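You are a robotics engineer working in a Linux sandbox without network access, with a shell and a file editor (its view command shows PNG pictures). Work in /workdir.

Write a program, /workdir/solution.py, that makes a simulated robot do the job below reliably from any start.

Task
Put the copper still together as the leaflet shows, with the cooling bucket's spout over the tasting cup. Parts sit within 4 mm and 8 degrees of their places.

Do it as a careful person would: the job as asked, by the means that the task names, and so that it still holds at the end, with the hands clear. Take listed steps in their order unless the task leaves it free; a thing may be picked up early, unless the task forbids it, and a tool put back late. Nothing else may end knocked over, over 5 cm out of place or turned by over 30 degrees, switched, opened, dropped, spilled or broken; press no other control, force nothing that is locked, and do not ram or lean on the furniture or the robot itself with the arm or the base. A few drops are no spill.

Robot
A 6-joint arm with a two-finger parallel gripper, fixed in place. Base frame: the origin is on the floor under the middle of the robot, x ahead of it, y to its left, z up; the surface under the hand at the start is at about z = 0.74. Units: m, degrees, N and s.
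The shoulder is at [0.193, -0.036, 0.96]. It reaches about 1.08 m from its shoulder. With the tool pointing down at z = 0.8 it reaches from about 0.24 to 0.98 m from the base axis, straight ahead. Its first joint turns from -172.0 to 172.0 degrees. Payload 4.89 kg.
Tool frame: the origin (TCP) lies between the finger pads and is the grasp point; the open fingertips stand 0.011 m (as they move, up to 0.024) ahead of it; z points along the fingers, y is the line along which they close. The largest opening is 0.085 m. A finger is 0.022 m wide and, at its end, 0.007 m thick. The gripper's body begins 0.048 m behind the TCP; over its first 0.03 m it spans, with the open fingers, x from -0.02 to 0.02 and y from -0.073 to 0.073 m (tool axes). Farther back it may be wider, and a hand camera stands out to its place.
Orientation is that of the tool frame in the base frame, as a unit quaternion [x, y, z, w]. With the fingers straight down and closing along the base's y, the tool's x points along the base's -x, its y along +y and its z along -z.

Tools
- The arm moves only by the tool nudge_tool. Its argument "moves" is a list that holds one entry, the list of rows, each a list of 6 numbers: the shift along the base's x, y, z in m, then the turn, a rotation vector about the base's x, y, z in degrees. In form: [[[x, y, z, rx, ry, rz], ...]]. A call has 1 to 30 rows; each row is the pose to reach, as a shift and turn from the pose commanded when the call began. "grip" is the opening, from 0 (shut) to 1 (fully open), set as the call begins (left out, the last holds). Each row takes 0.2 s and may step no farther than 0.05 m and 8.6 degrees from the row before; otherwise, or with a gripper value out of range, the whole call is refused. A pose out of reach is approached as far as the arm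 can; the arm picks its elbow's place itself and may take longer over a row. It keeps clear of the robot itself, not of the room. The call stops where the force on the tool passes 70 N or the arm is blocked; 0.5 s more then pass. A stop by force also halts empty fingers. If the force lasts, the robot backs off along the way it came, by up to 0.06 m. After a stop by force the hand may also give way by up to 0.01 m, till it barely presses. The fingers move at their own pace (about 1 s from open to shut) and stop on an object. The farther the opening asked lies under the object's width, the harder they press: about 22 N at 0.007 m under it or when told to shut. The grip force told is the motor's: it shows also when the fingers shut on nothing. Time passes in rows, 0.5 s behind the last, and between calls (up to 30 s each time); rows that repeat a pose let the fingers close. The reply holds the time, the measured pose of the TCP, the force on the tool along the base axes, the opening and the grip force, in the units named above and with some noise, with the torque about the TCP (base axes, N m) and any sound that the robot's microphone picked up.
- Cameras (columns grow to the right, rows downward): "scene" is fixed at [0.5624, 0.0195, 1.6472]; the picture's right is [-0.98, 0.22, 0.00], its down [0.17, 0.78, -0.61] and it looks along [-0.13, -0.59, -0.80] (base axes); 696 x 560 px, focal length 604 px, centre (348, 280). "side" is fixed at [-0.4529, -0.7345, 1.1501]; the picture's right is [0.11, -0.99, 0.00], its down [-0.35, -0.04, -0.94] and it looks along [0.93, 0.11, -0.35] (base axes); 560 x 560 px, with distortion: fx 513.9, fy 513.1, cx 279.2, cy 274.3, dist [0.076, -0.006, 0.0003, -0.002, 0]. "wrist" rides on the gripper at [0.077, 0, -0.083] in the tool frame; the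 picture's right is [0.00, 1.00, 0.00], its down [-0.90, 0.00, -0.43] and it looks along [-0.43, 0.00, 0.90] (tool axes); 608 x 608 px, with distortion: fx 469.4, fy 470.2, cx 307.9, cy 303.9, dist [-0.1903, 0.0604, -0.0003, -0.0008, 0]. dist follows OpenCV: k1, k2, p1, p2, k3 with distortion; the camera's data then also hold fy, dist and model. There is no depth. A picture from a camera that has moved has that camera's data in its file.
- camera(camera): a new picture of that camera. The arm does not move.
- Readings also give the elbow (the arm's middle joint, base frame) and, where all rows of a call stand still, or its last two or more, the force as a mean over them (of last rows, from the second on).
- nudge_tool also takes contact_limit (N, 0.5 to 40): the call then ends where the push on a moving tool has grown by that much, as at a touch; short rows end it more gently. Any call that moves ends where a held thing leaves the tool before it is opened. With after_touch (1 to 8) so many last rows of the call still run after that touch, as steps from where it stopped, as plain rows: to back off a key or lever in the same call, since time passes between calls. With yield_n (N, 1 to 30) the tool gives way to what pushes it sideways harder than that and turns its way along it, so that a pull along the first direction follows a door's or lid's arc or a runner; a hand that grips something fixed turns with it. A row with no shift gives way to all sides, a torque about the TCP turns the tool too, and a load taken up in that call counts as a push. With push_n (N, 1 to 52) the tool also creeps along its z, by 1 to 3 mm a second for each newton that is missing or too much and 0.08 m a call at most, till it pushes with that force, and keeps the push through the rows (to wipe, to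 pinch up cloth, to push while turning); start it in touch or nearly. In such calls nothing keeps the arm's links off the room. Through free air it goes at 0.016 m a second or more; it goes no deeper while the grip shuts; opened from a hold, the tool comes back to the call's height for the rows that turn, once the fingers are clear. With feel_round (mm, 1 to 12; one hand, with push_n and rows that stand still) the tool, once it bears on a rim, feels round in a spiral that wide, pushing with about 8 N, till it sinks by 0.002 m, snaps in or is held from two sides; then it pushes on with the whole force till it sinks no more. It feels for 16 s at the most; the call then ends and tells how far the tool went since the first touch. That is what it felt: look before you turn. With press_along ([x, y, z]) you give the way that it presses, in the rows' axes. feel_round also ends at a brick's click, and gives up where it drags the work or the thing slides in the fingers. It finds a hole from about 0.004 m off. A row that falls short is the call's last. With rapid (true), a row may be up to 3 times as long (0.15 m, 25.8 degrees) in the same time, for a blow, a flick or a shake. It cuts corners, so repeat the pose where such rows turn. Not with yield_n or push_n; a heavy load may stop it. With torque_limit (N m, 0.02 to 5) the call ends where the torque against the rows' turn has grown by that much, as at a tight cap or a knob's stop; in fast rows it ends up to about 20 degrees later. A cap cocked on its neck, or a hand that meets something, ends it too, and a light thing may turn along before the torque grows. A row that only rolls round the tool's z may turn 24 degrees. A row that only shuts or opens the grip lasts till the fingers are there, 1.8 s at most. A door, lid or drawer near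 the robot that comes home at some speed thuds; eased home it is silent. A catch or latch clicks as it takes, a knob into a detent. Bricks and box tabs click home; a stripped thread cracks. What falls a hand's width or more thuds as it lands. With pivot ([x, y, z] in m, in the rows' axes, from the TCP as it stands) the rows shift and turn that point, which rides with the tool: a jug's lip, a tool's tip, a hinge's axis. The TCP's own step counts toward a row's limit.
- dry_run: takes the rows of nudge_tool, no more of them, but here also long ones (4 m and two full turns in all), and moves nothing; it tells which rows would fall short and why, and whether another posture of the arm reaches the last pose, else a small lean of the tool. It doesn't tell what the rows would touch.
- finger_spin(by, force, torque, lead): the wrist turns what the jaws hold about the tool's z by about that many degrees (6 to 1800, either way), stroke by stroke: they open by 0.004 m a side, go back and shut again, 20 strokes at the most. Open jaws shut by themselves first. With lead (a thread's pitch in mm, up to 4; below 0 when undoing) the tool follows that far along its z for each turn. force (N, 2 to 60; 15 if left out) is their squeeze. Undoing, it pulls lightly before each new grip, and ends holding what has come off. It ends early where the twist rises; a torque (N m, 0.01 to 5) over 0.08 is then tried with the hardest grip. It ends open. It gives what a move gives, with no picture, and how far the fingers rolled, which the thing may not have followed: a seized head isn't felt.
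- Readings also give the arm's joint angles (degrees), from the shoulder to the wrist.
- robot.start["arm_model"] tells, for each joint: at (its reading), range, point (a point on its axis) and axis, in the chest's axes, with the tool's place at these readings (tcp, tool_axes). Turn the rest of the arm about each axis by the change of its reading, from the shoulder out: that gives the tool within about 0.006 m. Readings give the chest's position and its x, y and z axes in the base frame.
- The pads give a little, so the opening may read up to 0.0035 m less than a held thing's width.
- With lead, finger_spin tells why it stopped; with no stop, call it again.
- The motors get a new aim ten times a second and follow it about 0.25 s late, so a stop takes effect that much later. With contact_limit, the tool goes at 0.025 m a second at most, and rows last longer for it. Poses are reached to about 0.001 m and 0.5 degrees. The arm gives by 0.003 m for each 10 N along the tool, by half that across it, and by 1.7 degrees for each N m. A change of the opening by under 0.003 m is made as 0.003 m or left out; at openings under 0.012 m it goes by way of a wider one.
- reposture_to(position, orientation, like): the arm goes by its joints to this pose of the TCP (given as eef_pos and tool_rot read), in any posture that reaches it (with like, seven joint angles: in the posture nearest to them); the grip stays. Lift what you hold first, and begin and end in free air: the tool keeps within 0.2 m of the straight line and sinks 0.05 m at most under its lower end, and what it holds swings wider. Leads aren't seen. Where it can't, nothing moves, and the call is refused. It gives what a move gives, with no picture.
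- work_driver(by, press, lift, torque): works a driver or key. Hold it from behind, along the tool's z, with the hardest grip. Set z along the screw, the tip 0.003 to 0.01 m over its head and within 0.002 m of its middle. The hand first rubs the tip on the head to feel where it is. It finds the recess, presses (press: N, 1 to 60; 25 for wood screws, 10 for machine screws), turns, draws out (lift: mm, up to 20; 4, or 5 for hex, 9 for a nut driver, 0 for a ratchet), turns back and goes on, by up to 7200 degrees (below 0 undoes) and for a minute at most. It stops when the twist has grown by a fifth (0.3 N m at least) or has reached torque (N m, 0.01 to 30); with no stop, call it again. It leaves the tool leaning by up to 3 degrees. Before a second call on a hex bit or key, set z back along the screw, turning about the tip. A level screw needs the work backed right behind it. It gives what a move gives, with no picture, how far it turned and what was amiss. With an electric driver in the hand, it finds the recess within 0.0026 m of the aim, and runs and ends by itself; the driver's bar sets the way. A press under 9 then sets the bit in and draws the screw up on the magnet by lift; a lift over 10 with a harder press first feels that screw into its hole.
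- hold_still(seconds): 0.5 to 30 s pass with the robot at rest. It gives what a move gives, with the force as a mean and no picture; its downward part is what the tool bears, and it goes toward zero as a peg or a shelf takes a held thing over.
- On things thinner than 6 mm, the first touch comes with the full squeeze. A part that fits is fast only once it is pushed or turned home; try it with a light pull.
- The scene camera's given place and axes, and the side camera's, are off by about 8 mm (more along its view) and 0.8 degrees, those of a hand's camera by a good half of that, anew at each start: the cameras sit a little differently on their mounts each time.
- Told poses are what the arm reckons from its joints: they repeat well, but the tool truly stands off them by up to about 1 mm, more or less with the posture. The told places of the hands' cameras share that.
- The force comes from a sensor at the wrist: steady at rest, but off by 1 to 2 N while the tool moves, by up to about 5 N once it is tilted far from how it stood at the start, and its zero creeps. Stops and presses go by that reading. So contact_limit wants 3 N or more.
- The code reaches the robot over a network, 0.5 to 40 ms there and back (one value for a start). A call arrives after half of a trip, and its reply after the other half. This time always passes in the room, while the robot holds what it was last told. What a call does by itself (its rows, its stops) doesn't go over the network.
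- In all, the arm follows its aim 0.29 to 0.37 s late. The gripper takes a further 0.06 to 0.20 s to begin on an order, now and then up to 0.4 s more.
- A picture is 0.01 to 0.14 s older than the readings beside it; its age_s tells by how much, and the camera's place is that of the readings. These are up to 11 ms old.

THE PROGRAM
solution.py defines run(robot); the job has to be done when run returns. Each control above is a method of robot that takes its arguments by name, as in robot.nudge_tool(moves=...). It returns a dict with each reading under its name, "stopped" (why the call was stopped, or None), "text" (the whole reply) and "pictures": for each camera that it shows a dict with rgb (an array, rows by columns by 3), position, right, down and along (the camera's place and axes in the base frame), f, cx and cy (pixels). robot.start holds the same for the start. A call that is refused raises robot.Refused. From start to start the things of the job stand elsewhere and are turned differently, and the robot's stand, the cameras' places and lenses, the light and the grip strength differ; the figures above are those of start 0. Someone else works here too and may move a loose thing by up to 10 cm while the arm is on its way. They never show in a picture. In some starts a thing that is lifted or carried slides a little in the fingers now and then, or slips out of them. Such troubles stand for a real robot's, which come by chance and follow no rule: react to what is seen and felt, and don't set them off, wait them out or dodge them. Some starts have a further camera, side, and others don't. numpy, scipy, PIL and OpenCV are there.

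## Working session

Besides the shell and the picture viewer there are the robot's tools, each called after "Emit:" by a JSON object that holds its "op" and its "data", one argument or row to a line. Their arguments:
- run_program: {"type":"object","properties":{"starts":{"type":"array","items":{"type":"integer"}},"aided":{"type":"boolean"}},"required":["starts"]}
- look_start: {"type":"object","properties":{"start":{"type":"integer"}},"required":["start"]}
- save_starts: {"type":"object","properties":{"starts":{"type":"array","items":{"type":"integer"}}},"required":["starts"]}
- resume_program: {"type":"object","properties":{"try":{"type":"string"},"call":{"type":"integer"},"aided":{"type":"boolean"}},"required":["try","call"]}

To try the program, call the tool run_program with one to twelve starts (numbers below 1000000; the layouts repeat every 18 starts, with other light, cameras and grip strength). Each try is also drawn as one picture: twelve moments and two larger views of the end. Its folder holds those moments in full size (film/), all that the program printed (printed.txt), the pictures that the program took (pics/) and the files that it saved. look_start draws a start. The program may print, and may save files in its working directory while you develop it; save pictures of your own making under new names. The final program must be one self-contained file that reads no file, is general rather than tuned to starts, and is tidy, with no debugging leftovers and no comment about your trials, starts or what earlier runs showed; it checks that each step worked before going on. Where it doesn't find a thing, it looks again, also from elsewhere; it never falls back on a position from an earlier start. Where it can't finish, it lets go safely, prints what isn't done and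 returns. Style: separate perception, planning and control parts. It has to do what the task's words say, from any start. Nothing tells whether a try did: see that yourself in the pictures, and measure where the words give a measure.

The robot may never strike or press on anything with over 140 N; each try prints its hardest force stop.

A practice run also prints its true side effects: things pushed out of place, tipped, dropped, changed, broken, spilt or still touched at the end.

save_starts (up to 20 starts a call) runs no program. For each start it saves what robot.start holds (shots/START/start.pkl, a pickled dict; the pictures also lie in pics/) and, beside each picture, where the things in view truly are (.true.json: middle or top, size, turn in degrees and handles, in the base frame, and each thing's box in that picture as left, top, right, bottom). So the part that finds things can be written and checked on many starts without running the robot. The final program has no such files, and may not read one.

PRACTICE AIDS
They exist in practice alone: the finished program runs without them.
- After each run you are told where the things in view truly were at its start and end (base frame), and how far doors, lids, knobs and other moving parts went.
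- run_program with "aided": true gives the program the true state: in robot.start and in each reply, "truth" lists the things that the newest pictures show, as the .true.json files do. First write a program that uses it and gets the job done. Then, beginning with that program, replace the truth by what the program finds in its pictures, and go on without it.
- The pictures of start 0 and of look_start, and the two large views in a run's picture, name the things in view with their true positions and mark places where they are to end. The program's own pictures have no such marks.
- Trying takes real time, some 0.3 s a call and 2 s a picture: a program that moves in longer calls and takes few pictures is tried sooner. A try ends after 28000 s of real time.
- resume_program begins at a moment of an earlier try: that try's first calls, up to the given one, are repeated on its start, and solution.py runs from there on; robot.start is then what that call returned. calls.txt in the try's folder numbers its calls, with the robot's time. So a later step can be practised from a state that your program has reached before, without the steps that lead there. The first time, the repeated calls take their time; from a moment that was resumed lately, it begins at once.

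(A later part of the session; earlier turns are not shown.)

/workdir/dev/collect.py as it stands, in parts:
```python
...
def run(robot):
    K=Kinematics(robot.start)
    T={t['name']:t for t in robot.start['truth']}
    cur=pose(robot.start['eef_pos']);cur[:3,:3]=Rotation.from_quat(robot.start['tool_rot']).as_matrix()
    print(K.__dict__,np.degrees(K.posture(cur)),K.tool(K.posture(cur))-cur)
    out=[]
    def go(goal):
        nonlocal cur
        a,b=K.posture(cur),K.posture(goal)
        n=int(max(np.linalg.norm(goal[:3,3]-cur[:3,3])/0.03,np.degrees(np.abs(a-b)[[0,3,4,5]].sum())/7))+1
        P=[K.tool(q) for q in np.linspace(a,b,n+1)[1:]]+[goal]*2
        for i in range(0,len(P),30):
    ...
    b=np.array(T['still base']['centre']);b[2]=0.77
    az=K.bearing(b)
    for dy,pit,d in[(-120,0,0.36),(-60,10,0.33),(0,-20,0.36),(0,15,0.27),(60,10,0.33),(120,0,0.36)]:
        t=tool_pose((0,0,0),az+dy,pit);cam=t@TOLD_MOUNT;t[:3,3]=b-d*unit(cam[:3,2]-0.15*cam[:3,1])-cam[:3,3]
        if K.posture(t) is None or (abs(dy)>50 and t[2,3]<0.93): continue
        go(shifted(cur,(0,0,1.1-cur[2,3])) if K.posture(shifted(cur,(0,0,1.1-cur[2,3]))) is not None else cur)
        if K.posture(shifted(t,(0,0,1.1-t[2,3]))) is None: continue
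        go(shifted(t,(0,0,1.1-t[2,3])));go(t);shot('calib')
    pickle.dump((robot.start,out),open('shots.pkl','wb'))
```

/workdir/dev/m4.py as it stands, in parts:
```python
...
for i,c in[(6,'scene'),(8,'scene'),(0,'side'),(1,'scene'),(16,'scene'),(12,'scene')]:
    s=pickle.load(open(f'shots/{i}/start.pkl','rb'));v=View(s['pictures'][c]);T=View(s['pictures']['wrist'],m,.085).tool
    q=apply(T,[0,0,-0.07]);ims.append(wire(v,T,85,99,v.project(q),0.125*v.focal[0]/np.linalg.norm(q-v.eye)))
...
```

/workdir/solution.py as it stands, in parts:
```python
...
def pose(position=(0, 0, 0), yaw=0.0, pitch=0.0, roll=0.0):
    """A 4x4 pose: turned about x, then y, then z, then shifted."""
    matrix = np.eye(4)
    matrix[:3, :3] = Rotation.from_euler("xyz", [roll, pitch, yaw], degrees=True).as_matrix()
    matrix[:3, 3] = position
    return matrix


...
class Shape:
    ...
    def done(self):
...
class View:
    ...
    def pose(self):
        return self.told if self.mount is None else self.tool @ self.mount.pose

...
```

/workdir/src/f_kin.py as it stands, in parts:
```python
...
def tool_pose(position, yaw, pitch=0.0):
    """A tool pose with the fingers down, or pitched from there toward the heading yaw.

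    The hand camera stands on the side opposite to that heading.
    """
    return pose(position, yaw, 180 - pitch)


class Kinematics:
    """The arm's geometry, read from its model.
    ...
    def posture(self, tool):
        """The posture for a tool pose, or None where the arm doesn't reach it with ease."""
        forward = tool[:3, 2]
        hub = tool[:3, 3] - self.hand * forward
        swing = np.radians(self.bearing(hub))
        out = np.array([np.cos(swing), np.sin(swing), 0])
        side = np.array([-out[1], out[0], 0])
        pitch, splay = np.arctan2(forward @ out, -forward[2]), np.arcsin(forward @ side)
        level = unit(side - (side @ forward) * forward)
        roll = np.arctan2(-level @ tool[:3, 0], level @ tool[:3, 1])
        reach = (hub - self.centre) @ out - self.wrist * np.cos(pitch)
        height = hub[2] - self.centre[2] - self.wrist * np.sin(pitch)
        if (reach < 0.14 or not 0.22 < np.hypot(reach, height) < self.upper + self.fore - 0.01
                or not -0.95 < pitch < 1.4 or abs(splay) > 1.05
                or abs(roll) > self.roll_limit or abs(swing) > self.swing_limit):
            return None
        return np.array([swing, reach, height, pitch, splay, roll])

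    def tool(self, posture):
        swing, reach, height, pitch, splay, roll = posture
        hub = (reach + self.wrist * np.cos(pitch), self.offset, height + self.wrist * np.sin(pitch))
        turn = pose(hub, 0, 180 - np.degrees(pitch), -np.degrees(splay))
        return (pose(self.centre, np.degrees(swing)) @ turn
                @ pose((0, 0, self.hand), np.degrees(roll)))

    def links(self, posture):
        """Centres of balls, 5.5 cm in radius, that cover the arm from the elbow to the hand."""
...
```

Emit:
{"op": "run_program", "data": {
  "starts": [18,19,20,21,22,23,24,25,26,27,28,29],
  "aided": true
}}

```text
start 18: the program crashed; ended at 0 s after 1 calls; force stops 0; side effects: none; picture: runs/005_start18/film.png
truly, at the start (base frame, m): still base middle [0.382, -0.534, 0.79], turned -53.0 degrees; spirit burner middle [0.745, -0.315, 0.754], turned 110.0 degrees; wick holder middle [0.244, -0.783, 0.754], turned 125.0 degrees; tasting cup middle [0.022, -0.649, 0.76], turned 105.0 degrees; iron trivet middle [0.456, -0.266, 0.775], turned -110.0 degrees; copper boiler middle [0.695, -0.591, 0.79], turned -160.0 degrees; copper dome middle [0.788, -0.479, 0.778], turned 105.0 degrees; cooling bucket middle [0.288, -0.685, 0.782], turned -81.0 degrees; copper coil middle [0.145, -0.83, 0.792], turned -53.0 degrees; swan neck pipe middle [0.324, -0.785, 0.792], turned -133.0 degrees; thermometer middle [0.41, -0.763, 0.755], turned 153.0 degrees
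truly, at the end (base frame, m): still base middle [0.382, -0.534, 0.79], turned -53.0 degrees; spirit burner middle [0.745, -0.315, 0.754], turned 110.0 degrees; wick holder middle [0.244, -0.783, 0.754], turned 125.0 degrees; tasting cup middle [0.022, -0.649, 0.76], turned 105.0 degrees; iron trivet middle [0.456, -0.266, 0.775], turned -110.0 degrees; copper boiler middle [0.695, -0.591, 0.79], turned -160.0 degrees; copper dome middle [0.788, -0.479, 0.778], turned 105.0 degrees; cooling bucket middle [0.288, -0.685, 0.782], turned -81.0 degrees; copper coil middle [0.145, -0.83, 0.792], turned -53.0 degrees; swan neck pipe middle [0.324, -0.785, 0.792], turned -133.0 degrees; thermometer middle [0.41, -0.763, 0.755], turned 153.0 degrees
{'centre': array([0.0602, 0.    , 0.9599]), 'offset': np.float64(0.13399021436810662), 'upper': np.float64(0.4250019756630805), 'fore': np.float64(0.39198700181294455), 'wrist': np.float64(0.09997091000000002), 'hand': np.float64(0.24204505), 'swing_limit': np.float64(2.792526803190927), 'roll_limit': np.float64(2.9670597283903604)} [-1.05478734e+02  2.19088107e+01  1.97642866e+01  1.10435248e-01
  3.05822459e-02  1.05478705e+02] [[ 1.85754992e+00 -5.14400757e-01 -1.78332851e-17 -3.46944695e-17]
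 [-5.14399728e-01 -1.85754620e+00 -6.37510877e-17 -1.11022302e-16]
 [ 1.02880049e-03  3.71509612e-03 -1.11022302e-16  0.00000000e+00]
 [ 0.00000000e+00  0.00000000e+00  0.00000000e+00  0.00000000e+00]]
Traceback (most recent call last):
  File "solution.py", line 709, in run
    go(shifted(cur,(0,0,1.12-cur[2,3])))
    ~~^^^^^^^^^^^^^^^^^^^^^^^^^^^^^^^^^^
  File "solution.py", line 704, in go
    r=robot.nudge_tool(moves=[rows]);cur=P[i:i+30][-1]
Refused: row 1 steps farther than a row can; nothing moved

start 19: the program crashed; ended at 0 s after 1 calls; force stops 0; side effects: none; picture: runs/005_start19/film.png
truly, at the start (base frame, m): still base middle [0.646, -0.509, 0.79], turned -135.0 degrees; spirit burner middle [0.971, -0.315, 0.754], turned 34.0 degrees; wick holder middle [0.232, -0.775, 0.754], turned -23.0 degrees; tasting cup middle [0.426, -0.746, 0.76], turned 37.0 degrees; iron trivet middle [0.717, -0.264, 0.775], turned 107.0 degrees; copper boiler middle [0.878, -0.41, 0.79], turned -112.0 degrees; copper dome middle [0.806, -0.143, 0.778], turned 177.0 degrees; cooling bucket middle [0.34, -0.582, 0.782], turned 163.0 degrees; copper coil middle [0.339, -0.971, 0.792], turned 144.0 degrees; swan neck pipe middle [0.519, -0.763, 0.792], turned -135.0 degrees; thermometer middle [0.328, -0.71, 0.755], turned -154.0 degrees
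truly, at the end (base frame, m): still base middle [0.646, -0.509, 0.79], turned -135.0 degrees; spirit burner middle [0.971, -0.315, 0.754], turned 34.0 degrees; wick holder middle [0.232, -0.775, 0.754], turned -23.0 degrees; tasting cup middle [0.426, -0.746, 0.76], turned 37.0 degrees; iron trivet middle [0.717, -0.264, 0.775], turned 107.0 degrees; copper boiler middle [0.878, -0.41, 0.79], turned -112.0 degrees; copper dome middle [0.806, -0.143, 0.778], turned 177.0 degrees; cooling bucket middle [0.34, -0.582, 0.782], turned 163.0 degrees; copper coil middle [0.339, -0.971, 0.792], turned 144.0 degrees; swan neck pipe middle [0.519, -0.763, 0.792], turned -135.0 degrees; thermometer middle [0.328, -0.71, 0.755], turned -154.0 degrees
{'centre': array([0.0599, 0.    , 0.9599]), 'offset': np.float64(0.13400232713718468), 'upper': np.float64(0.4250171608436656), 'fore': np.float64(0.3920313376105907), 'wrist': np.float64(0.09999152), 'hand': np.float64(0.24202521999999999), 'swing_limit': np.float64(2.792526803190927), 'roll_limit': np.float64(2.9670597283903604)} [-1.08654715e+02  1.97866549e+01  1.98122333e+01 -3.66537733e-02
  1.08571263e-01  1.08654749e+02] [[ 1.79536941e+00 -6.06119059e-01  1.47451495e-17 -6.24500451e-17]
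 [-6.06120272e-01 -1.79537300e+00  4.32540758e-17  0.00000000e+00]
 [ 3.59074242e-03 -1.21223933e-03  0.00000000e+00  0.00000000e+00]
 [ 0.00000000e+00  0.00000000e+00  0.00000000e+00  0.00000000e+00]]
Traceback (most recent call last):
  File "solution.py", line 709, in run
    go(shifted(cur,(0,0,1.12-cur[2,3])))
    ~~^^^^^^^^^^^^^^^^^^^^^^^^^^^^^^^^^^
  File "solution.py", line 704, in go
    r=robot.nudge_tool(moves=[rows]);cur=P[i:i+30][-1]
Refused: row 1 steps farther than a row can; nothing moved

start 20: the program crashed; ended at 0 s after 1 calls; force stops 0; side effects: none; picture: runs/005_start20/film.png
truly, at the start (base frame, m): still base middle [0.708, -0.306, 0.79], turned -129.0 degrees; spirit burner middle [1.023, -0.256, 0.754], turned 42.0 degrees; wick holder middle [0.352, -0.714, 0.754], turned 131.0 degrees; tasting cup middle [0.509, -0.389, 0.76], turned 141.0 degrees; iron trivet middle [0.532, -0.1, 0.775], turned 100.0 degrees; copper boiler middle [0.795, 0.002, 0.79], turned 169.0 degrees; copper dome middle [0.937, -0.064, 0.778], turned -115.0 degrees; cooling bucket middle [0.47, -0.307, 0.782], turned 129.0 degrees; copper coil middle [0.359, -0.575, 0.792], turned -85.0 degrees; swan neck pipe middle [0.523, -0.611, 0.792], turned -137.0 degrees; thermometer middle [0.429, -0.481, 0.755], turned 113.0 degrees
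truly, at the end (base frame, m): still base middle [0.708, -0.306, 0.79], turned -129.0 degrees; spirit burner middle [1.023, -0.256, 0.754], turned 42.0 degrees; wick holder middle [0.352, -0.714, 0.754], turned 131.0 degrees; tasting cup middle [0.509, -0.389, 0.76], turned 141.0 degrees; iron trivet middle [0.532, -0.1, 0.775], turned 100.0 degrees; copper boiler middle [0.795, 0.002, 0.79], turned 169.0 degrees; copper dome middle [0.937, -0.064, 0.778], turned -115.0 degrees; cooling bucket middle [0.47, -0.307, 0.782], turned 129.0 degrees; copper coil middle [0.359, -0.575, 0.792], turned -85.0 degrees; swan neck pipe middle [0.523, -0.611, 0.792], turned -137.0 degrees; thermometer middle [0.429, -0.481, 0.755], turned 113.0 degrees
{'centre': array([0.06  , 0.    , 0.9599]), 'offset': np.float64(0.13397072291881362), 'upper': np.float64(0.4249666679031141), 'fore': np.float64(0.3919329209964918), 'wrist': np.float64(0.10002005000000003), 'hand': np.float64(0.24205501000000001), 'swing_limit': np.float64(2.792526803190927), 'roll_limit': np.float64(2.9670597283903604)} [-14.7632861   22.6327435   21.07145126   0.22161685   0.05840164
  14.76317316] [[ 1.29869788e-01  4.92819781e-01  1.43114687e-16  1.11022302e-16]
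 [ 4.92823724e-01 -1.29870827e-01 -3.73970116e-17 -3.07913417e-17]
 [ 5.19481231e-04  1.97128701e-03  1.11022302e-16  0.00000000e+00]
 [ 0.00000000e+00  0.00000000e+00  0.00000000e+00  0.00000000e+00]]
Traceback (most recent call last):
  File "solution.py", line 709, in run
    go(shifted(cur,(0,0,1.12-cur[2,3])))
    ~~^^^^^^^^^^^^^^^^^^^^^^^^^^^^^^^^^^
  File "solution.py", line 704, in go
    r=robot.nudge_tool(moves=[rows]);cur=P[i:i+30][-1]
Refused: row 1 steps farther than a row can; nothing moved

start 21: the program crashed; ended at 0 s after 1 calls; force stops 0; side effects: none; picture: runs/005_start21/film.png
truly, at the start (base frame, m): still base middle [0.609, -0.377, 0.79], turned -64.0 degrees; spirit burner middle [0.8, -0.013, 0.754], turned 80.0 degrees; wick holder middle [0.467, -0.455, 0.754], turned 153.0 degrees; tasting cup middle [0.235, -0.683, 0.76], turned 27.0 degrees; iron trivet middle [0.713, -0.165, 0.775], turned 31.0 degrees; copper boiler middle [0.869, -0.486, 0.79], turned 114.0 degrees; copper dome middle [0.992, -0.372, 0.778], turned -71.0 degrees; cooling bucket middle [0.341, -0.253, 0.782], turned -111.0 degrees; copper coil middle [0.431, -0.53, 0.792], turned 34.0 degrees; swan neck pipe middle [0.515, -0.609, 0.792], turned -134.0 degrees; thermometer middle [0.403, -0.609, 0.755], turned -31.0 degrees
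truly, at the end (base frame, m): still base middle [0.609, -0.377, 0.79], turned -64.0 degrees; spirit burner middle [0.8, -0.013, 0.754], turned 80.0 degrees; wick holder middle [0.467, -0.455, 0.754], turned 153.0 degrees; tasting cup middle [0.235, -0.683, 0.76], turned 27.0 degrees; iron trivet middle [0.713, -0.165, 0.775], turned 31.0 degrees; copper boiler middle [0.869, -0.486, 0.79], turned 114.0 degrees; copper dome middle [0.992, -0.372, 0.778], turned -71.0 degrees; cooling bucket middle [0.341, -0.253, 0.782], turned -111.0 degrees; copper coil middle [0.431, -0.53, 0.792], turned 34.0 degrees; swan neck pipe middle [0.515, -0.609, 0.792], turned -134.0 degrees; thermometer middle [0.403, -0.609, 0.755], turned -31.0 degrees
{'centre': array([6.000e-02, 1.000e-04, 9.599e-01]), 'offset': np.float64(0.13396686064850097), 'upper': np.float64(0.42502044848513126), 'fore': np.float64(0.3920148502713003), 'wrist': np.float64(0.09993913999999998), 'hand': np.float64(0.24199521), 'swing_limit': np.float64(2.792526803190927), 'roll_limit': np.float64(2.9670597283903604)} [-7.11064832e+01  1.74241666e+01  2.02631721e+01 -3.68889834e-02
 -1.08491330e-01  7.13356311e+01] [[ 1.79272595e+00  6.13561887e-01  1.06251813e-16  5.55111512e-17]
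 [ 6.13563099e-01 -1.79272954e+00 -3.10968665e-16 -5.55111512e-17]
 [-3.58789538e-03 -1.21994920e-03  4.44089210e-16  2.22044605e-16]
 [ 0.00000000e+00  0.00000000e+00  0.00000000e+00  0.00000000e+00]]
Traceback (most recent call last):
  File "solution.py", line 709, in run
    go(shifted(cur,(0,0,1.12-cur[2,3])))
    ~~^^^^^^^^^^^^^^^^^^^^^^^^^^^^^^^^^^
  File "solution.py", line 704, in go
    r=robot.nudge_tool(moves=[rows]);cur=P[i:i+30][-1]
Refused: row 1 steps farther than a row can; nothing moved

start 22: the program crashed; ended at 0 s after 1 calls; force stops 0; side effects: none; picture: runs/005_start22/film.png
truly, at the start (base frame, m): still base middle [0.607, -0.113, 0.79], turned 8.0 degrees; spirit burner middle [0.546, 0.053, 0.754], turned -55.0 degrees; wick holder middle [0.624, -0.598, 0.754], turned -65.0 degrees; tasting cup middle [0.644, -0.541, 0.76], turned 117.0 degrees; iron trivet middle [0.835, -0.125, 0.775], turned -81.0 degrees; copper boiler middle [0.894, 0.034, 0.79], turned -123.0 degrees; copper dome middle [0.9, 0.209, 0.778], turned 50.0 degrees; cooling bucket middle [0.684, -0.407, 0.782], turned 165.0 degrees; copper coil middle [0.525, -0.318, 0.792], turned -12.0 degrees; swan neck pipe middle [0.784, -0.415, 0.792], turned -89.0 degrees; thermometer middle [0.694, -0.32, 0.755], turned 70.0 degrees
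truly, at the end (base frame, m): still base middle [0.607, -0.113, 0.79], turned 8.0 degrees; spirit burner middle [0.546, 0.053, 0.754], turned -55.0 degrees; wick holder middle [0.624, -0.598, 0.754], turned -65.0 degrees; tasting cup middle [0.644, -0.541, 0.76], turned 117.0 degrees; iron trivet middle [0.835, -0.125, 0.775], turned -81.0 degrees; copper boiler middle [0.894, 0.034, 0.79], turned -123.0 degrees; copper dome middle [0.9, 0.209, 0.778], turned 50.0 degrees; cooling bucket middle [0.684, -0.407, 0.782], turned 165.0 degrees; copper coil middle [0.525, -0.318, 0.792], turned -12.0 degrees; swan neck pipe middle [0.784, -0.415, 0.792], turned -89.0 degrees; thermometer middle [0.694, -0.32, 0.755], turned 70.0 degrees
{'centre': array([0.06, 0.  , 0.96]), 'offset': np.float64(0.13398030242707615), 'upper': np.float64(0.4249652745927242), 'fore': np.float64(0.39195144628947265), 'wrist': np.float64(0.10001664000000005), 'hand': np.float64(0.24203604), 'swing_limit': np.float64(2.792526803190927), 'roll_limit': np.float64(2.9670597283903604)} [-12.4541413   21.90740136  22.089828     0.11189507   0.02471258
  12.45411717] [[ 9.30163187e-02  4.21165324e-01  1.05818132e-16  0.00000000e+00]
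 [ 4.21166166e-01 -9.30165048e-02 -2.34515141e-17 -2.42861287e-17]
 [ 1.86032823e-04  8.42331490e-04 -2.22044605e-16 -2.22044605e-16]
 [ 0.00000000e+00  0.00000000e+00  0.00000000e+00  0.00000000e+00]]
Traceback (most recent call last):
  File "solution.py", line 709, in run
    go(shifted(cur,(0,0,1.12-cur[2,3])))
    ~~^^^^^^^^^^^^^^^^^^^^^^^^^^^^^^^^^^
  File "solution.py", line 704, in go
    r=robot.nudge_tool(moves=[rows]);cur=P[i:i+30][-1]
Refused: row 1 steps farther than a row can; nothing moved

start 23: the program crashed; ended at 0 s after 1 calls; force stops 0; side effects: none; picture: runs/005_start23/film.png
truly, at the start (base frame, m): still base middle [0.607, -0.003, 0.79], turned -168.0 degrees; spirit burner middle [0.701, 0.174, 0.754], turned -99.0 degrees; wick holder middle [0.828, -0.091, 0.754], turned -13.0 degrees; tasting cup middle [0.649, -0.159, 0.76], turned 100.0 degrees; iron trivet middle [0.6, 0.277, 0.775], turned -85.0 degrees; copper boiler middle [0.8, 0.288, 0.79], turned -107.0 degrees; copper dome middle [0.636, 0.5, 0.778], turned 16.0 degrees; cooling bucket middle [0.546, -0.197, 0.782], turned -146.0 degrees; copper coil middle [0.557, -0.345, 0.792], turned -171.0 degrees; swan neck pipe middle [0.785, -0.23, 0.792], turned -82.0 degrees; thermometer middle [0.684, -0.477, 0.755], turned -22.0 degrees
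truly, at the end (base frame, m): still base middle [0.607, -0.003, 0.79], turned -168.0 degrees; spirit burner middle [0.701, 0.174, 0.754], turned -99.0 degrees; wick holder middle [0.828, -0.091, 0.754], turned -13.0 degrees; tasting cup middle [0.649, -0.159, 0.76], turned 100.0 degrees; iron trivet middle [0.6, 0.277, 0.775], turned -85.0 degrees; copper boiler middle [0.8, 0.288, 0.79], turned -107.0 degrees; copper dome middle [0.636, 0.5, 0.778], turned 16.0 degrees; cooling bucket middle [0.546, -0.197, 0.782], turned -146.0 degrees; copper coil middle [0.557, -0.345, 0.792], turned -171.0 degrees; swan neck pipe middle [0.785, -0.23, 0.792], turned -82.0 degrees; thermometer middle [0.684, -0.477, 0.755], turned -22.0 degrees
{'centre': array([0.0601, 0.    , 0.9599]), 'offset': np.float64(0.13402675472199047), 'upper': np.float64(0.42497842617575926), 'fore': np.float64(0.39206631943226644), 'wrist': np.float64(0.09998696999999997), 'hand': np.float64(0.24207919000000003), 'swing_limit': np.float64(2.792526803190927), 'roll_limit': np.float64(2.9670597283903604)} [ 23.15212616  15.66149075  19.44425232  -0.16586694   0.19530516
 -23.03725194] [[ 3.07712134e-01 -7.19623954e-01 -2.50667542e-16  0.00000000e+00]
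 [-7.19625825e-01 -3.07719734e-01 -1.06251813e-16  0.00000000e+00]
 [-2.66784778e-03  2.26573554e-03  2.22044605e-16  2.22044605e-16]
 [ 0.00000000e+00  0.00000000e+00  0.00000000e+00  0.00000000e+00]]
Traceback (most recent call last):
  File "solution.py", line 709, in run
    go(shifted(cur,(0,0,1.12-cur[2,3])))
    ~~^^^^^^^^^^^^^^^^^^^^^^^^^^^^^^^^^^
  File "solution.py", line 704, in go
    r=robot.nudge_tool(moves=[rows]);cur=P[i:i+30][-1]
Refused: row 1 steps farther than a row can; nothing moved

start 24: the program crashed; ended at 0 s after 1 calls; force stops 0; side effects: none; picture: runs/005_start24/film.png
truly, at the start (base frame, m): still base middle [0.6, -0.386, 0.79], turned -37.0 degrees; spirit burner middle [0.696, -0.229, 0.754], turned 48.0 degrees; wick holder middle [0.406, -0.917, 0.754], turned 127.0 degrees; tasting cup middle [0.354, -0.444, 0.76], turned 34.0 degrees; iron trivet middle [0.813, -0.324, 0.775], turned -163.0 degrees; copper boiler middle [0.952, -0.515, 0.79], turned 144.0 degrees; copper dome middle [0.872, -0.111, 0.778], turned 27.0 degrees; cooling bucket middle [0.503, -0.534, 0.782], turned 95.0 degrees; copper coil middle [0.342, -0.71, 0.792], turned -111.0 degrees; swan neck pipe middle [0.565, -0.643, 0.792], turned -141.0 degrees; thermometer middle [0.265, -0.742, 0.755], turned 148.0 degrees
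truly, at the end (base frame, m): still base middle [0.6, -0.386, 0.79], turned -37.0 degrees; spirit burner middle [0.696, -0.229, 0.754], turned 48.0 degrees; wick holder middle [0.406, -0.917, 0.754], turned 127.0 degrees; tasting cup middle [0.354, -0.444, 0.76], turned 34.0 degrees; iron trivet middle [0.813, -0.324, 0.775], turned -163.0 degrees; copper boiler middle [0.952, -0.515, 0.79], turned 144.0 degrees; copper dome middle [0.872, -0.111, 0.778], turned 27.0 degrees; cooling bucket middle [0.503, -0.534, 0.782], turned 95.0 degrees; copper coil middle [0.342, -0.71, 0.792], turned -111.0 degrees; swan neck pipe middle [0.565, -0.643, 0.792], turned -141.0 degrees; thermometer middle [0.265, -0.742, 0.755], turned 148.0 degrees
{'centre': array([6.010e-02, 2.000e-04, 9.599e-01]), 'offset': np.float64(0.13401347533688787), 'upper': np.float64(0.4250121816502291), 'fore': np.float64(0.3919721161339633), 'wrist': np.float64(0.10001391000000001), 'hand': np.float64(0.24202164), 'swing_limit': np.float64(2.792526803190927), 'roll_limit': np.float64(2.9670597283903604)} [-78.29153469  22.1810567   19.81085745   0.08935863  -0.1351933
  78.63541376] [[ 1.91998404e+00  3.97905747e-01  6.11490025e-17  5.55111512e-17]
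 [ 3.97898058e-01 -1.91998558e+00 -2.95336672e-16 -5.55111512e-17]
 [-4.62659928e-03  3.05804561e-03  3.33066907e-16  0.00000000e+00]
 [ 0.00000000e+00  0.00000000e+00  0.00000000e+00  0.00000000e+00]]
Traceback (most recent call last):
  File "solution.py", line 709, in run
    go(shifted(cur,(0,0,1.12-cur[2,3])))
    ~~^^^^^^^^^^^^^^^^^^^^^^^^^^^^^^^^^^
  File "solution.py", line 704, in go
    r=robot.nudge_tool(moves=[rows]);cur=P[i:i+30][-1]
Refused: row 1 steps farther than a row can; nothing moved

start 25: the program crashed; ended at 0 s after 1 calls; force stops 0; side effects: none; picture: runs/005_start25/film.png
truly, at the start (base frame, m): still base middle [0.463, -0.282, 0.79], turned -167.0 degrees; spirit burner middle [0.866, -0.196, 0.754], turned 133.0 degrees; wick holder middle [0.294, -0.816, 0.754], turned -115.0 degrees; tasting cup middle [0.315, -0.601, 0.76], turned 152.0 degrees; iron trivet middle [0.684, -0.162, 0.775], turned -134.0 degrees; copper boiler middle [0.77, -0.447, 0.79], turned -16.0 degrees; copper dome middle [0.647, 0.02, 0.778], turned 67.0 degrees; cooling bucket middle [0.398, -0.531, 0.782], turned -100.0 degrees; copper coil middle [0.23, -0.526, 0.792], turned -115.0 degrees; swan neck pipe middle [0.501, -0.596, 0.792], turned -140.0 degrees; thermometer middle [0.299, -0.497, 0.755], turned 135.0 degrees
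truly, at the end (base frame, m): still base middle [0.463, -0.282, 0.79], turned -167.0 degrees; spirit burner middle [0.866, -0.196, 0.754], turned 133.0 degrees; wick holder middle [0.294, -0.816, 0.754], turned -115.0 degrees; tasting cup middle [0.315, -0.601, 0.76], turned 152.0 degrees; iron trivet middle [0.684, -0.162, 0.775], turned -134.0 degrees; copper boiler middle [0.77, -0.447, 0.79], turned -16.0 degrees; copper dome middle [0.647, 0.02, 0.778], turned 67.0 degrees; cooling bucket middle [0.398, -0.531, 0.782], turned -100.0 degrees; copper coil middle [0.23, -0.526, 0.792], turned -115.0 degrees; swan neck pipe middle [0.501, -0.596, 0.792], turned -140.0 degrees; thermometer middle [0.299, -0.497, 0.755], turned 135.0 degrees
{'centre': array([6.010e-02, 1.000e-04, 9.599e-01]), 'offset': np.float64(0.133959972537783), 'upper': np.float64(0.42499886367093986), 'fore': np.float64(0.39191612277044946), 'wrist': np.float64(0.09998579000000002), 'hand': np.float64(0.24203072), 'swing_limit': np.float64(2.792526803190927), 'roll_limit': np.float64(2.9670597283903604)} [-94.61545794  20.42106111  19.8089111    0.           0.
  94.61545794] [[ 1.98704985e+00 -1.60413807e-01 -9.85446879e-18 -2.77555756e-17]
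 [-1.60413807e-01 -1.98704985e+00 -1.22067552e-16 -5.55111512e-17]
 [ 9.85446879e-18  1.22067552e-16  0.00000000e+00  0.00000000e+00]
 [ 0.00000000e+00  0.00000000e+00  0.00000000e+00  0.00000000e+00]]
Traceback (most recent call last):
  File "solution.py", line 709, in run
    go(shifted(cur,(0,0,1.12-cur[2,3])))
    ~~^^^^^^^^^^^^^^^^^^^^^^^^^^^^^^^^^^
  File "solution.py", line 704, in go
    r=robot.nudge_tool(moves=[rows]);cur=P[i:i+30][-1]
Refused: row 1 steps farther than a row can; nothing moved

start 26: the program crashed; ended at 0 s after 1 calls; force stops 0; side effects: none; picture: runs/005_start26/film.png
truly, at the start (base frame, m): still base middle [0.786, -0.03, 0.79], turned -5.0 degrees; spirit burner middle [0.916, 0.399, 0.754], turned -60.0 degrees; wick holder middle [0.739, -0.27, 0.754], turned -32.0 degrees; tasting cup middle [0.758, -0.352, 0.76], turned -71.0 degrees; iron trivet middle [0.69, 0.223, 0.775], turned -155.0 degrees; copper boiler middle [0.986, 0.223, 0.79], turned 136.0 degrees; copper dome middle [0.834, 0.372, 0.778], turned 11.0 degrees; cooling bucket middle [0.879, -0.539, 0.782], turned -28.0 degrees; copper coil middle [0.835, -0.302, 0.792], turned -6.0 degrees; swan neck pipe middle [0.931, -0.257, 0.792], turned -94.0 degrees; thermometer middle [0.771, -0.462, 0.755], turned 30.0 degrees
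truly, at the end (base frame, m): still base middle [0.786, -0.03, 0.79], turned -5.0 degrees; spirit burner middle [0.916, 0.399, 0.754], turned -60.0 degrees; wick holder middle [0.739, -0.27, 0.754], turned -32.0 degrees; tasting cup middle [0.758, -0.352, 0.76], turned -71.0 degrees; iron trivet middle [0.69, 0.223, 0.775], turned -155.0 degrees; copper boiler middle [0.986, 0.223, 0.79], turned 136.0 degrees; copper dome middle [0.834, 0.372, 0.778], turned 11.0 degrees; cooling bucket middle [0.879, -0.539, 0.782], turned -28.0 degrees; copper coil middle [0.835, -0.302, 0.792], turned -6.0 degrees; swan neck pipe middle [0.931, -0.257, 0.792], turned -94.0 degrees; thermometer middle [0.771, -0.462, 0.755], turned 30.0 degrees
{'centre': array([0.0601, 0.    , 0.96  ]), 'offset': np.float64(0.13403817819536087), 'upper': np.float64(0.42504041828594435), 'fore': np.float64(0.39195607410444666), 'wrist': np.float64(0.10002758999999999), 'hand': np.float64(0.24207159999999997), 'swing_limit': np.float64(2.792526803190927), 'roll_limit': np.float64(2.9670597283903604)} [ 8.42739178e+00  2.21141117e+01  1.73114498e+01  1.67940922e-02
  1.13354204e-01 -8.42740839e+00] [[ 4.29574669e-02 -2.89947564e-01 -2.56786865e-16  0.00000000e+00]
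 [-2.89946984e-01 -4.29573810e-02 -3.77302356e-17  2.77555756e-17]
 [-5.79894548e-04 -8.59148479e-05 -1.11022302e-16  0.00000000e+00]
 [ 0.00000000e+00  0.00000000e+00  0.00000000e+00  0.00000000e+00]]
Traceback (most recent call last):
  File "solution.py", line 709, in run
    go(shifted(cur,(0,0,1.12-cur[2,3])))
    ~~^^^^^^^^^^^^^^^^^^^^^^^^^^^^^^^^^^
  File "solution.py", line 704, in go
    r=robot.nudge_tool(moves=[rows]);cur=P[i:i+30][-1]
Refused: row 1 steps farther than a row can; nothing moved

start 27: the program crashed; ended at 0 s after 1 calls; force stops 0; side effects: none; picture: runs/005_start27/film.png
truly, at the start (base frame, m): still base middle [0.602, 0.245, 0.79], turned -155.0 degrees; spirit burner middle [0.757, 0.602, 0.754], turned 4.0 degrees; wick holder middle [0.733, -0.191, 0.766], turned 79.0 degrees; tasting cup middle [0.615, 0.011, 0.76], turned 80.0 degrees; iron trivet middle [0.54, 0.478, 0.775], turned -36.0 degrees; copper boiler middle [0.876, 0.361, 0.79], turned 73.0 degrees; copper dome middle [0.714, 0.468, 0.778], turned 143.0 degrees; cooling bucket middle [0.511, 0.001, 0.782], turned -68.0 degrees; copper coil middle [0.552, -0.213, 0.792], turned 98.0 degrees; swan neck pipe middle [0.729, -0.056, 0.792], turned -100.0 degrees; thermometer middle [0.808, 0.127, 0.755], turned 78.0 degrees; pipe stand middle [0.722, -0.101, 0.769], turned -100.0 degrees
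truly, at the end (base frame, m): still base middle [0.602, 0.245, 0.79], turned -155.0 degrees; spirit burner middle [0.757, 0.602, 0.754], turned 4.0 degrees; wick holder middle [0.733, -0.191, 0.766], turned 79.0 degrees; tasting cup middle [0.615, 0.011, 0.76], turned 80.0 degrees; iron trivet middle [0.54, 0.478, 0.775], turned -36.0 degrees; copper boiler middle [0.876, 0.361, 0.79], turned 73.0 degrees; copper dome middle [0.714, 0.468, 0.778], turned 143.0 degrees; cooling bucket middle [0.511, 0.001, 0.782], turned -68.0 degrees; copper coil middle [0.552, -0.213, 0.792], turned 98.0 degrees; swan neck pipe middle [0.729, -0.056, 0.792], turned -100.0 degrees; thermometer middle [0.808, 0.127, 0.755], turned 78.0 degrees; pipe stand middle [0.722, -0.101, 0.769], turned -100.0 degrees
{'centre': array([6.01e-02, 1.00e-04, 9.60e-01]), 'offset': np.float64(0.13399927344954396), 'upper': np.float64(0.4249812100967216), 'fore': np.float64(0.3919708407383255), 'wrist': np.float64(0.09995950999999997), 'hand': np.float64(0.24204593), 'swing_limit': np.float64(2.792526803190927), 'roll_limit': np.float64(2.9670597283903604)} [-47.70733933  15.20813802  17.81311818   0.08476538  -0.07711064
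  47.70739637] [[ 1.09436535e+00  9.95537634e-01 -1.05185896e-16 -5.55111512e-17]
 [ 9.95535643e-01 -1.09436316e+00  1.15792792e-16  0.00000000e+00]
 [-1.99107328e-03  2.18872850e-03 -1.11022302e-16  0.00000000e+00]
 [ 0.00000000e+00  0.00000000e+00  0.00000000e+00  0.00000000e+00]]
Traceback (most recent call last):
  File "solution.py", line 709, in run
    go(shifted(cur,(0,0,1.12-cur[2,3])))
    ~~^^^^^^^^^^^^^^^^^^^^^^^^^^^^^^^^^^
  File "solution.py", line 704, in go
    r=robot.nudge_tool(moves=[rows]);cur=P[i:i+30][-1]
Refused: row 1 steps farther than a row can; nothing moved

start 28: the program crashed; ended at 0 s after 1 calls; force stops 0; side effects: none; picture: runs/005_start28/film.png
truly, at the start (base frame, m): still base middle [0.563, -0.246, 0.79], turned -50.0 degrees; spirit burner middle [0.736, -0.15, 0.754], turned 39.0 degrees; wick holder middle [0.396, -0.792, 0.754], turned 113.0 degrees; tasting cup middle [0.234, -0.693, 0.76], turned 75.0 degrees; iron trivet middle [0.713, -0.422, 0.775], turned 43.0 degrees; copper boiler middle [0.963, -0.129, 0.79], turned -136.0 degrees; copper dome middle [0.826, -0.186, 0.778], turned 159.0 degrees; cooling bucket middle [0.46, -0.457, 0.782], turned -125.0 degrees; copper coil middle [0.243, -0.46, 0.792], turned 69.0 degrees; swan neck pipe middle [0.485, -0.592, 0.792], turned -135.0 degrees; thermometer middle [0.401, -0.506, 0.755], turned -153.0 degrees
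truly, at the end (base frame, m): still base middle [0.563, -0.246, 0.79], turned -50.0 degrees; spirit burner middle [0.736, -0.15, 0.754], turned 39.0 degrees; wick holder middle [0.396, -0.792, 0.754], turned 113.0 degrees; tasting cup middle [0.234, -0.693, 0.76], turned 75.0 degrees; iron trivet middle [0.713, -0.422, 0.775], turned 43.0 degrees; copper boiler middle [0.963, -0.129, 0.79], turned -136.0 degrees; copper dome middle [0.826, -0.186, 0.778], turned 159.0 degrees; cooling bucket middle [0.46, -0.457, 0.782], turned -125.0 degrees; copper coil middle [0.243, -0.46, 0.792], turned 69.0 degrees; swan neck pipe middle [0.485, -0.592, 0.792], turned -135.0 degrees; thermometer middle [0.401, -0.506, 0.755], turned -153.0 degrees
{'centre': array([0.0601, 0.    , 0.96  ]), 'offset': np.float64(0.13398376815951674), 'upper': np.float64(0.4250257861278076), 'fore': np.float64(0.3920002670092785), 'wrist': np.float64(0.10004678000000002), 'hand': np.float64(0.24212772000000002), 'swing_limit': np.float64(2.792526803190927), 'roll_limit': np.float64(2.9670597283903604)} [-46.22082415  20.96307764  18.76595603   0.           0.
  46.22082415] [[ 1.04260191e+00  9.99092127e-01  8.47309612e-17  5.55111512e-17]
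 [ 9.99092127e-01 -1.04260191e+00 -8.84209366e-17 -5.55111512e-17]
 [-8.47309612e-17  8.84209366e-17  0.00000000e+00  0.00000000e+00]
 [ 0.00000000e+00  0.00000000e+00  0.00000000e+00  0.00000000e+00]]
Traceback (most recent call last):
  File "solution.py", line 709, in run
    go(shifted(cur,(0,0,1.12-cur[2,3])))
    ~~^^^^^^^^^^^^^^^^^^^^^^^^^^^^^^^^^^
  File "solution.py", line 704, in go
    r=robot.nudge_tool(moves=[rows]);cur=P[i:i+30][-1]
Refused: row 1 steps farther than a row can; nothing moved

start 29: the program crashed; ended at 0 s after 1 calls; force stops 0; side effects: none; picture: runs/005_start29/film.png
truly, at the start (base frame, m): still base middle [0.56, -0.128, 0.79], turned -1.0 degrees; spirit burner middle [0.568, 0.006, 0.754], turned -9.0 degrees; wick holder middle [0.732, -0.527, 0.754], turned -57.0 degrees; tasting cup middle [0.758, -0.262, 0.76], turned 59.0 degrees; iron trivet middle [0.695, 0.067, 0.775], turned -17.0 degrees; copper boiler middle [0.78, -0.085, 0.79], turned -100.0 degrees; copper dome middle [0.931, 0.008, 0.778], turned -67.0 degrees; cooling bucket middle [0.536, -0.579, 0.782], turned -49.0 degrees; copper coil middle [0.578, -0.305, 0.792], turned -163.0 degrees; swan neck pipe middle [0.785, -0.427, 0.792], turned -90.0 degrees; thermometer middle [0.699, -0.458, 0.755], turned 81.0 degrees
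truly, at the end (base frame, m): still base middle [0.56, -0.128, 0.79], turned -1.0 degrees; spirit burner middle [0.568, 0.006, 0.754], turned -9.0 degrees; wick holder middle [0.732, -0.527, 0.754], turned -57.0 degrees; tasting cup middle [0.758, -0.262, 0.76], turned 59.0 degrees; iron trivet middle [0.695, 0.067, 0.775], turned -17.0 degrees; copper boiler middle [0.78, -0.085, 0.79], turned -100.0 degrees; copper dome middle [0.931, 0.008, 0.778], turned -67.0 degrees; cooling bucket middle [0.536, -0.579, 0.782], turned -49.0 degrees; copper coil middle [0.578, -0.305, 0.792], turned -163.0 degrees; swan neck pipe middle [0.785, -0.427, 0.792], turned -90.0 degrees; thermometer middle [0.699, -0.458, 0.755], turned 81.0 degrees
{'centre': array([0.0598, 0.    , 0.9598]), 'offset': np.float64(0.1339603913863326), 'upper': np.float64(0.42499970654590313), 'fore': np.float64(0.3920150700604357), 'wrist': np.float64(0.09994602), 'hand': np.float64(0.24208457999999997), 'swing_limit': np.float64(2.792526803190927), 'roll_limit': np.float64(2.9670597283903604)} [-52.16532691  24.04308376  23.29887552  -0.09057279   0.07019813
  52.27997392] [[ 1.24945456e+00  9.70385986e-01 -5.05132333e-17 -1.11022302e-16]
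 [ 9.70384050e-01 -1.24945206e+00  6.50521303e-17  0.00000000e+00]
 [ 1.93826919e-03 -2.50084488e-03  1.11022302e-16  2.22044605e-16]
 [ 0.00000000e+00  0.00000000e+00  0.00000000e+00  0.00000000e+00]]
Traceback (most recent call last):
  File "solution.py", line 709, in run
    go(shifted(cur,(0,0,1.12-cur[2,3])))
    ~~^^^^^^^^^^^^^^^^^^^^^^^^^^^^^^^^^^
  File "solution.py", line 704, in go
    r=robot.nudge_tool(moves=[rows]);cur=P[i:i+30][-1]
Refused: row 1 steps farther than a row can; nothing moved
```

```bash
cd /workdir; sed -i 's/np.arctan2(-level @ tool\[:3, 0\]/np.arctan2(level @ tool[:3, 0]/' src/f_kin.py; sed -i '/K.__dict__/d' dev/collect.py
cat > dev/t1.py <<'E'
from lib import *
s=pickle.load(open('shots/0/start.pkl','rb'));K=Kinematics(s);rng=np.random.default_rng(0);e=[]
for i in range(500):
    t=tool_pose((0.6,-0.2,0.9)+rng.normal(size=3)*0.1,rng.uniform(-180,180),rng.uniform(-50,50));q=K.posture(t)
    if q is not None: e.append(np.abs(K.tool(q)-t).max())
print(len(e),max(e))
cur=pose(s['eef_pos']);cur[:3,:3]=Rotation.from_quat(s['tool_rot']).as_matrix();print(np.degrees(K.posture(cur)),K.links(K.posture(cur))[[0,7,-3,-1]],s['elbow'])
class Fake:
    def __init__(f,s): f.start=s;f.n=0
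    def nudge_tool(f,moves):
        r=np.vstack([np.zeros(6),moves[0]]);R=Rotation.from_rotvec(r[:,3:],degrees=True)
        assert np.linalg.norm(np.diff(r[:,:3],axis=0),axis=1).max()<0.05 and np.degrees((R[1:]*R[:-1].inv()).magnitude()).max()<8.6
        return dict(stopped=None)
    def camera(f,camera): f.n+=1;return dict(pictures={camera:0},truth=0)
exec(open('dev/collect.py').read().replace("'shots.pkl'","'/tmp/x.pkl'"))
for i in range(18):
    s=pickle.load(open(f'shots/{i}/start.pkl','rb'));s['truth']=json.load(open(f'shots/{i}/pics/000_scene.true.json'))['things'];f=Fake(s);run(f);print(f.n,end=' ')
E
python dev/t1.py && cat src/*.py dev/collect.py > solution.py; rm -rf runs/005*
```

```text
455 7.771561172376096e-16
[-1.04793770e+02  1.98402486e+01  1.81468107e+01  1.10792954e-01
  2.92598531e-02 -1.04793742e+02] [[ 0.06775167  0.02983048  1.3837881 ]
 [-0.02851876 -0.33469896  1.2766216 ]
 [ 0.0755     -0.46568597  1.29181516]
 [ 0.0755     -0.46585597  1.20681533]] [0.0751, 0.028, 1.3842]
21 17 19 19 19 21 18 22 16 20 21 19 20 18 20 20 19 19 
```

```bash
cd /workdir; ls; wc -l src/*.py dev/*.py; ls runs
```

```text
dev
pics
runs
shots
solution.py
src
start0
   93 src/a_head.py
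  177 src/b_shape.py
  140 src/c_kit.py
  197 src/d_view.py
   82 src/f_kin.py
  689 dev/all_src.py
   35 dev/collect.py
   31 dev/dims.py
   26 dev/explore_head.py
   32 dev/lib.py
    9 dev/m1.py
   20 dev/m2.py
   31 dev/m2c.py
   64 dev/m3.py
   18 dev/m4.py
   12 dev/sh2.py
   17 dev/sh3.py
   18 dev/sheet.py
   17 dev/t1.py
   20 dev/util.py
 1728 total
002_start1
003_start5
004_start5
```

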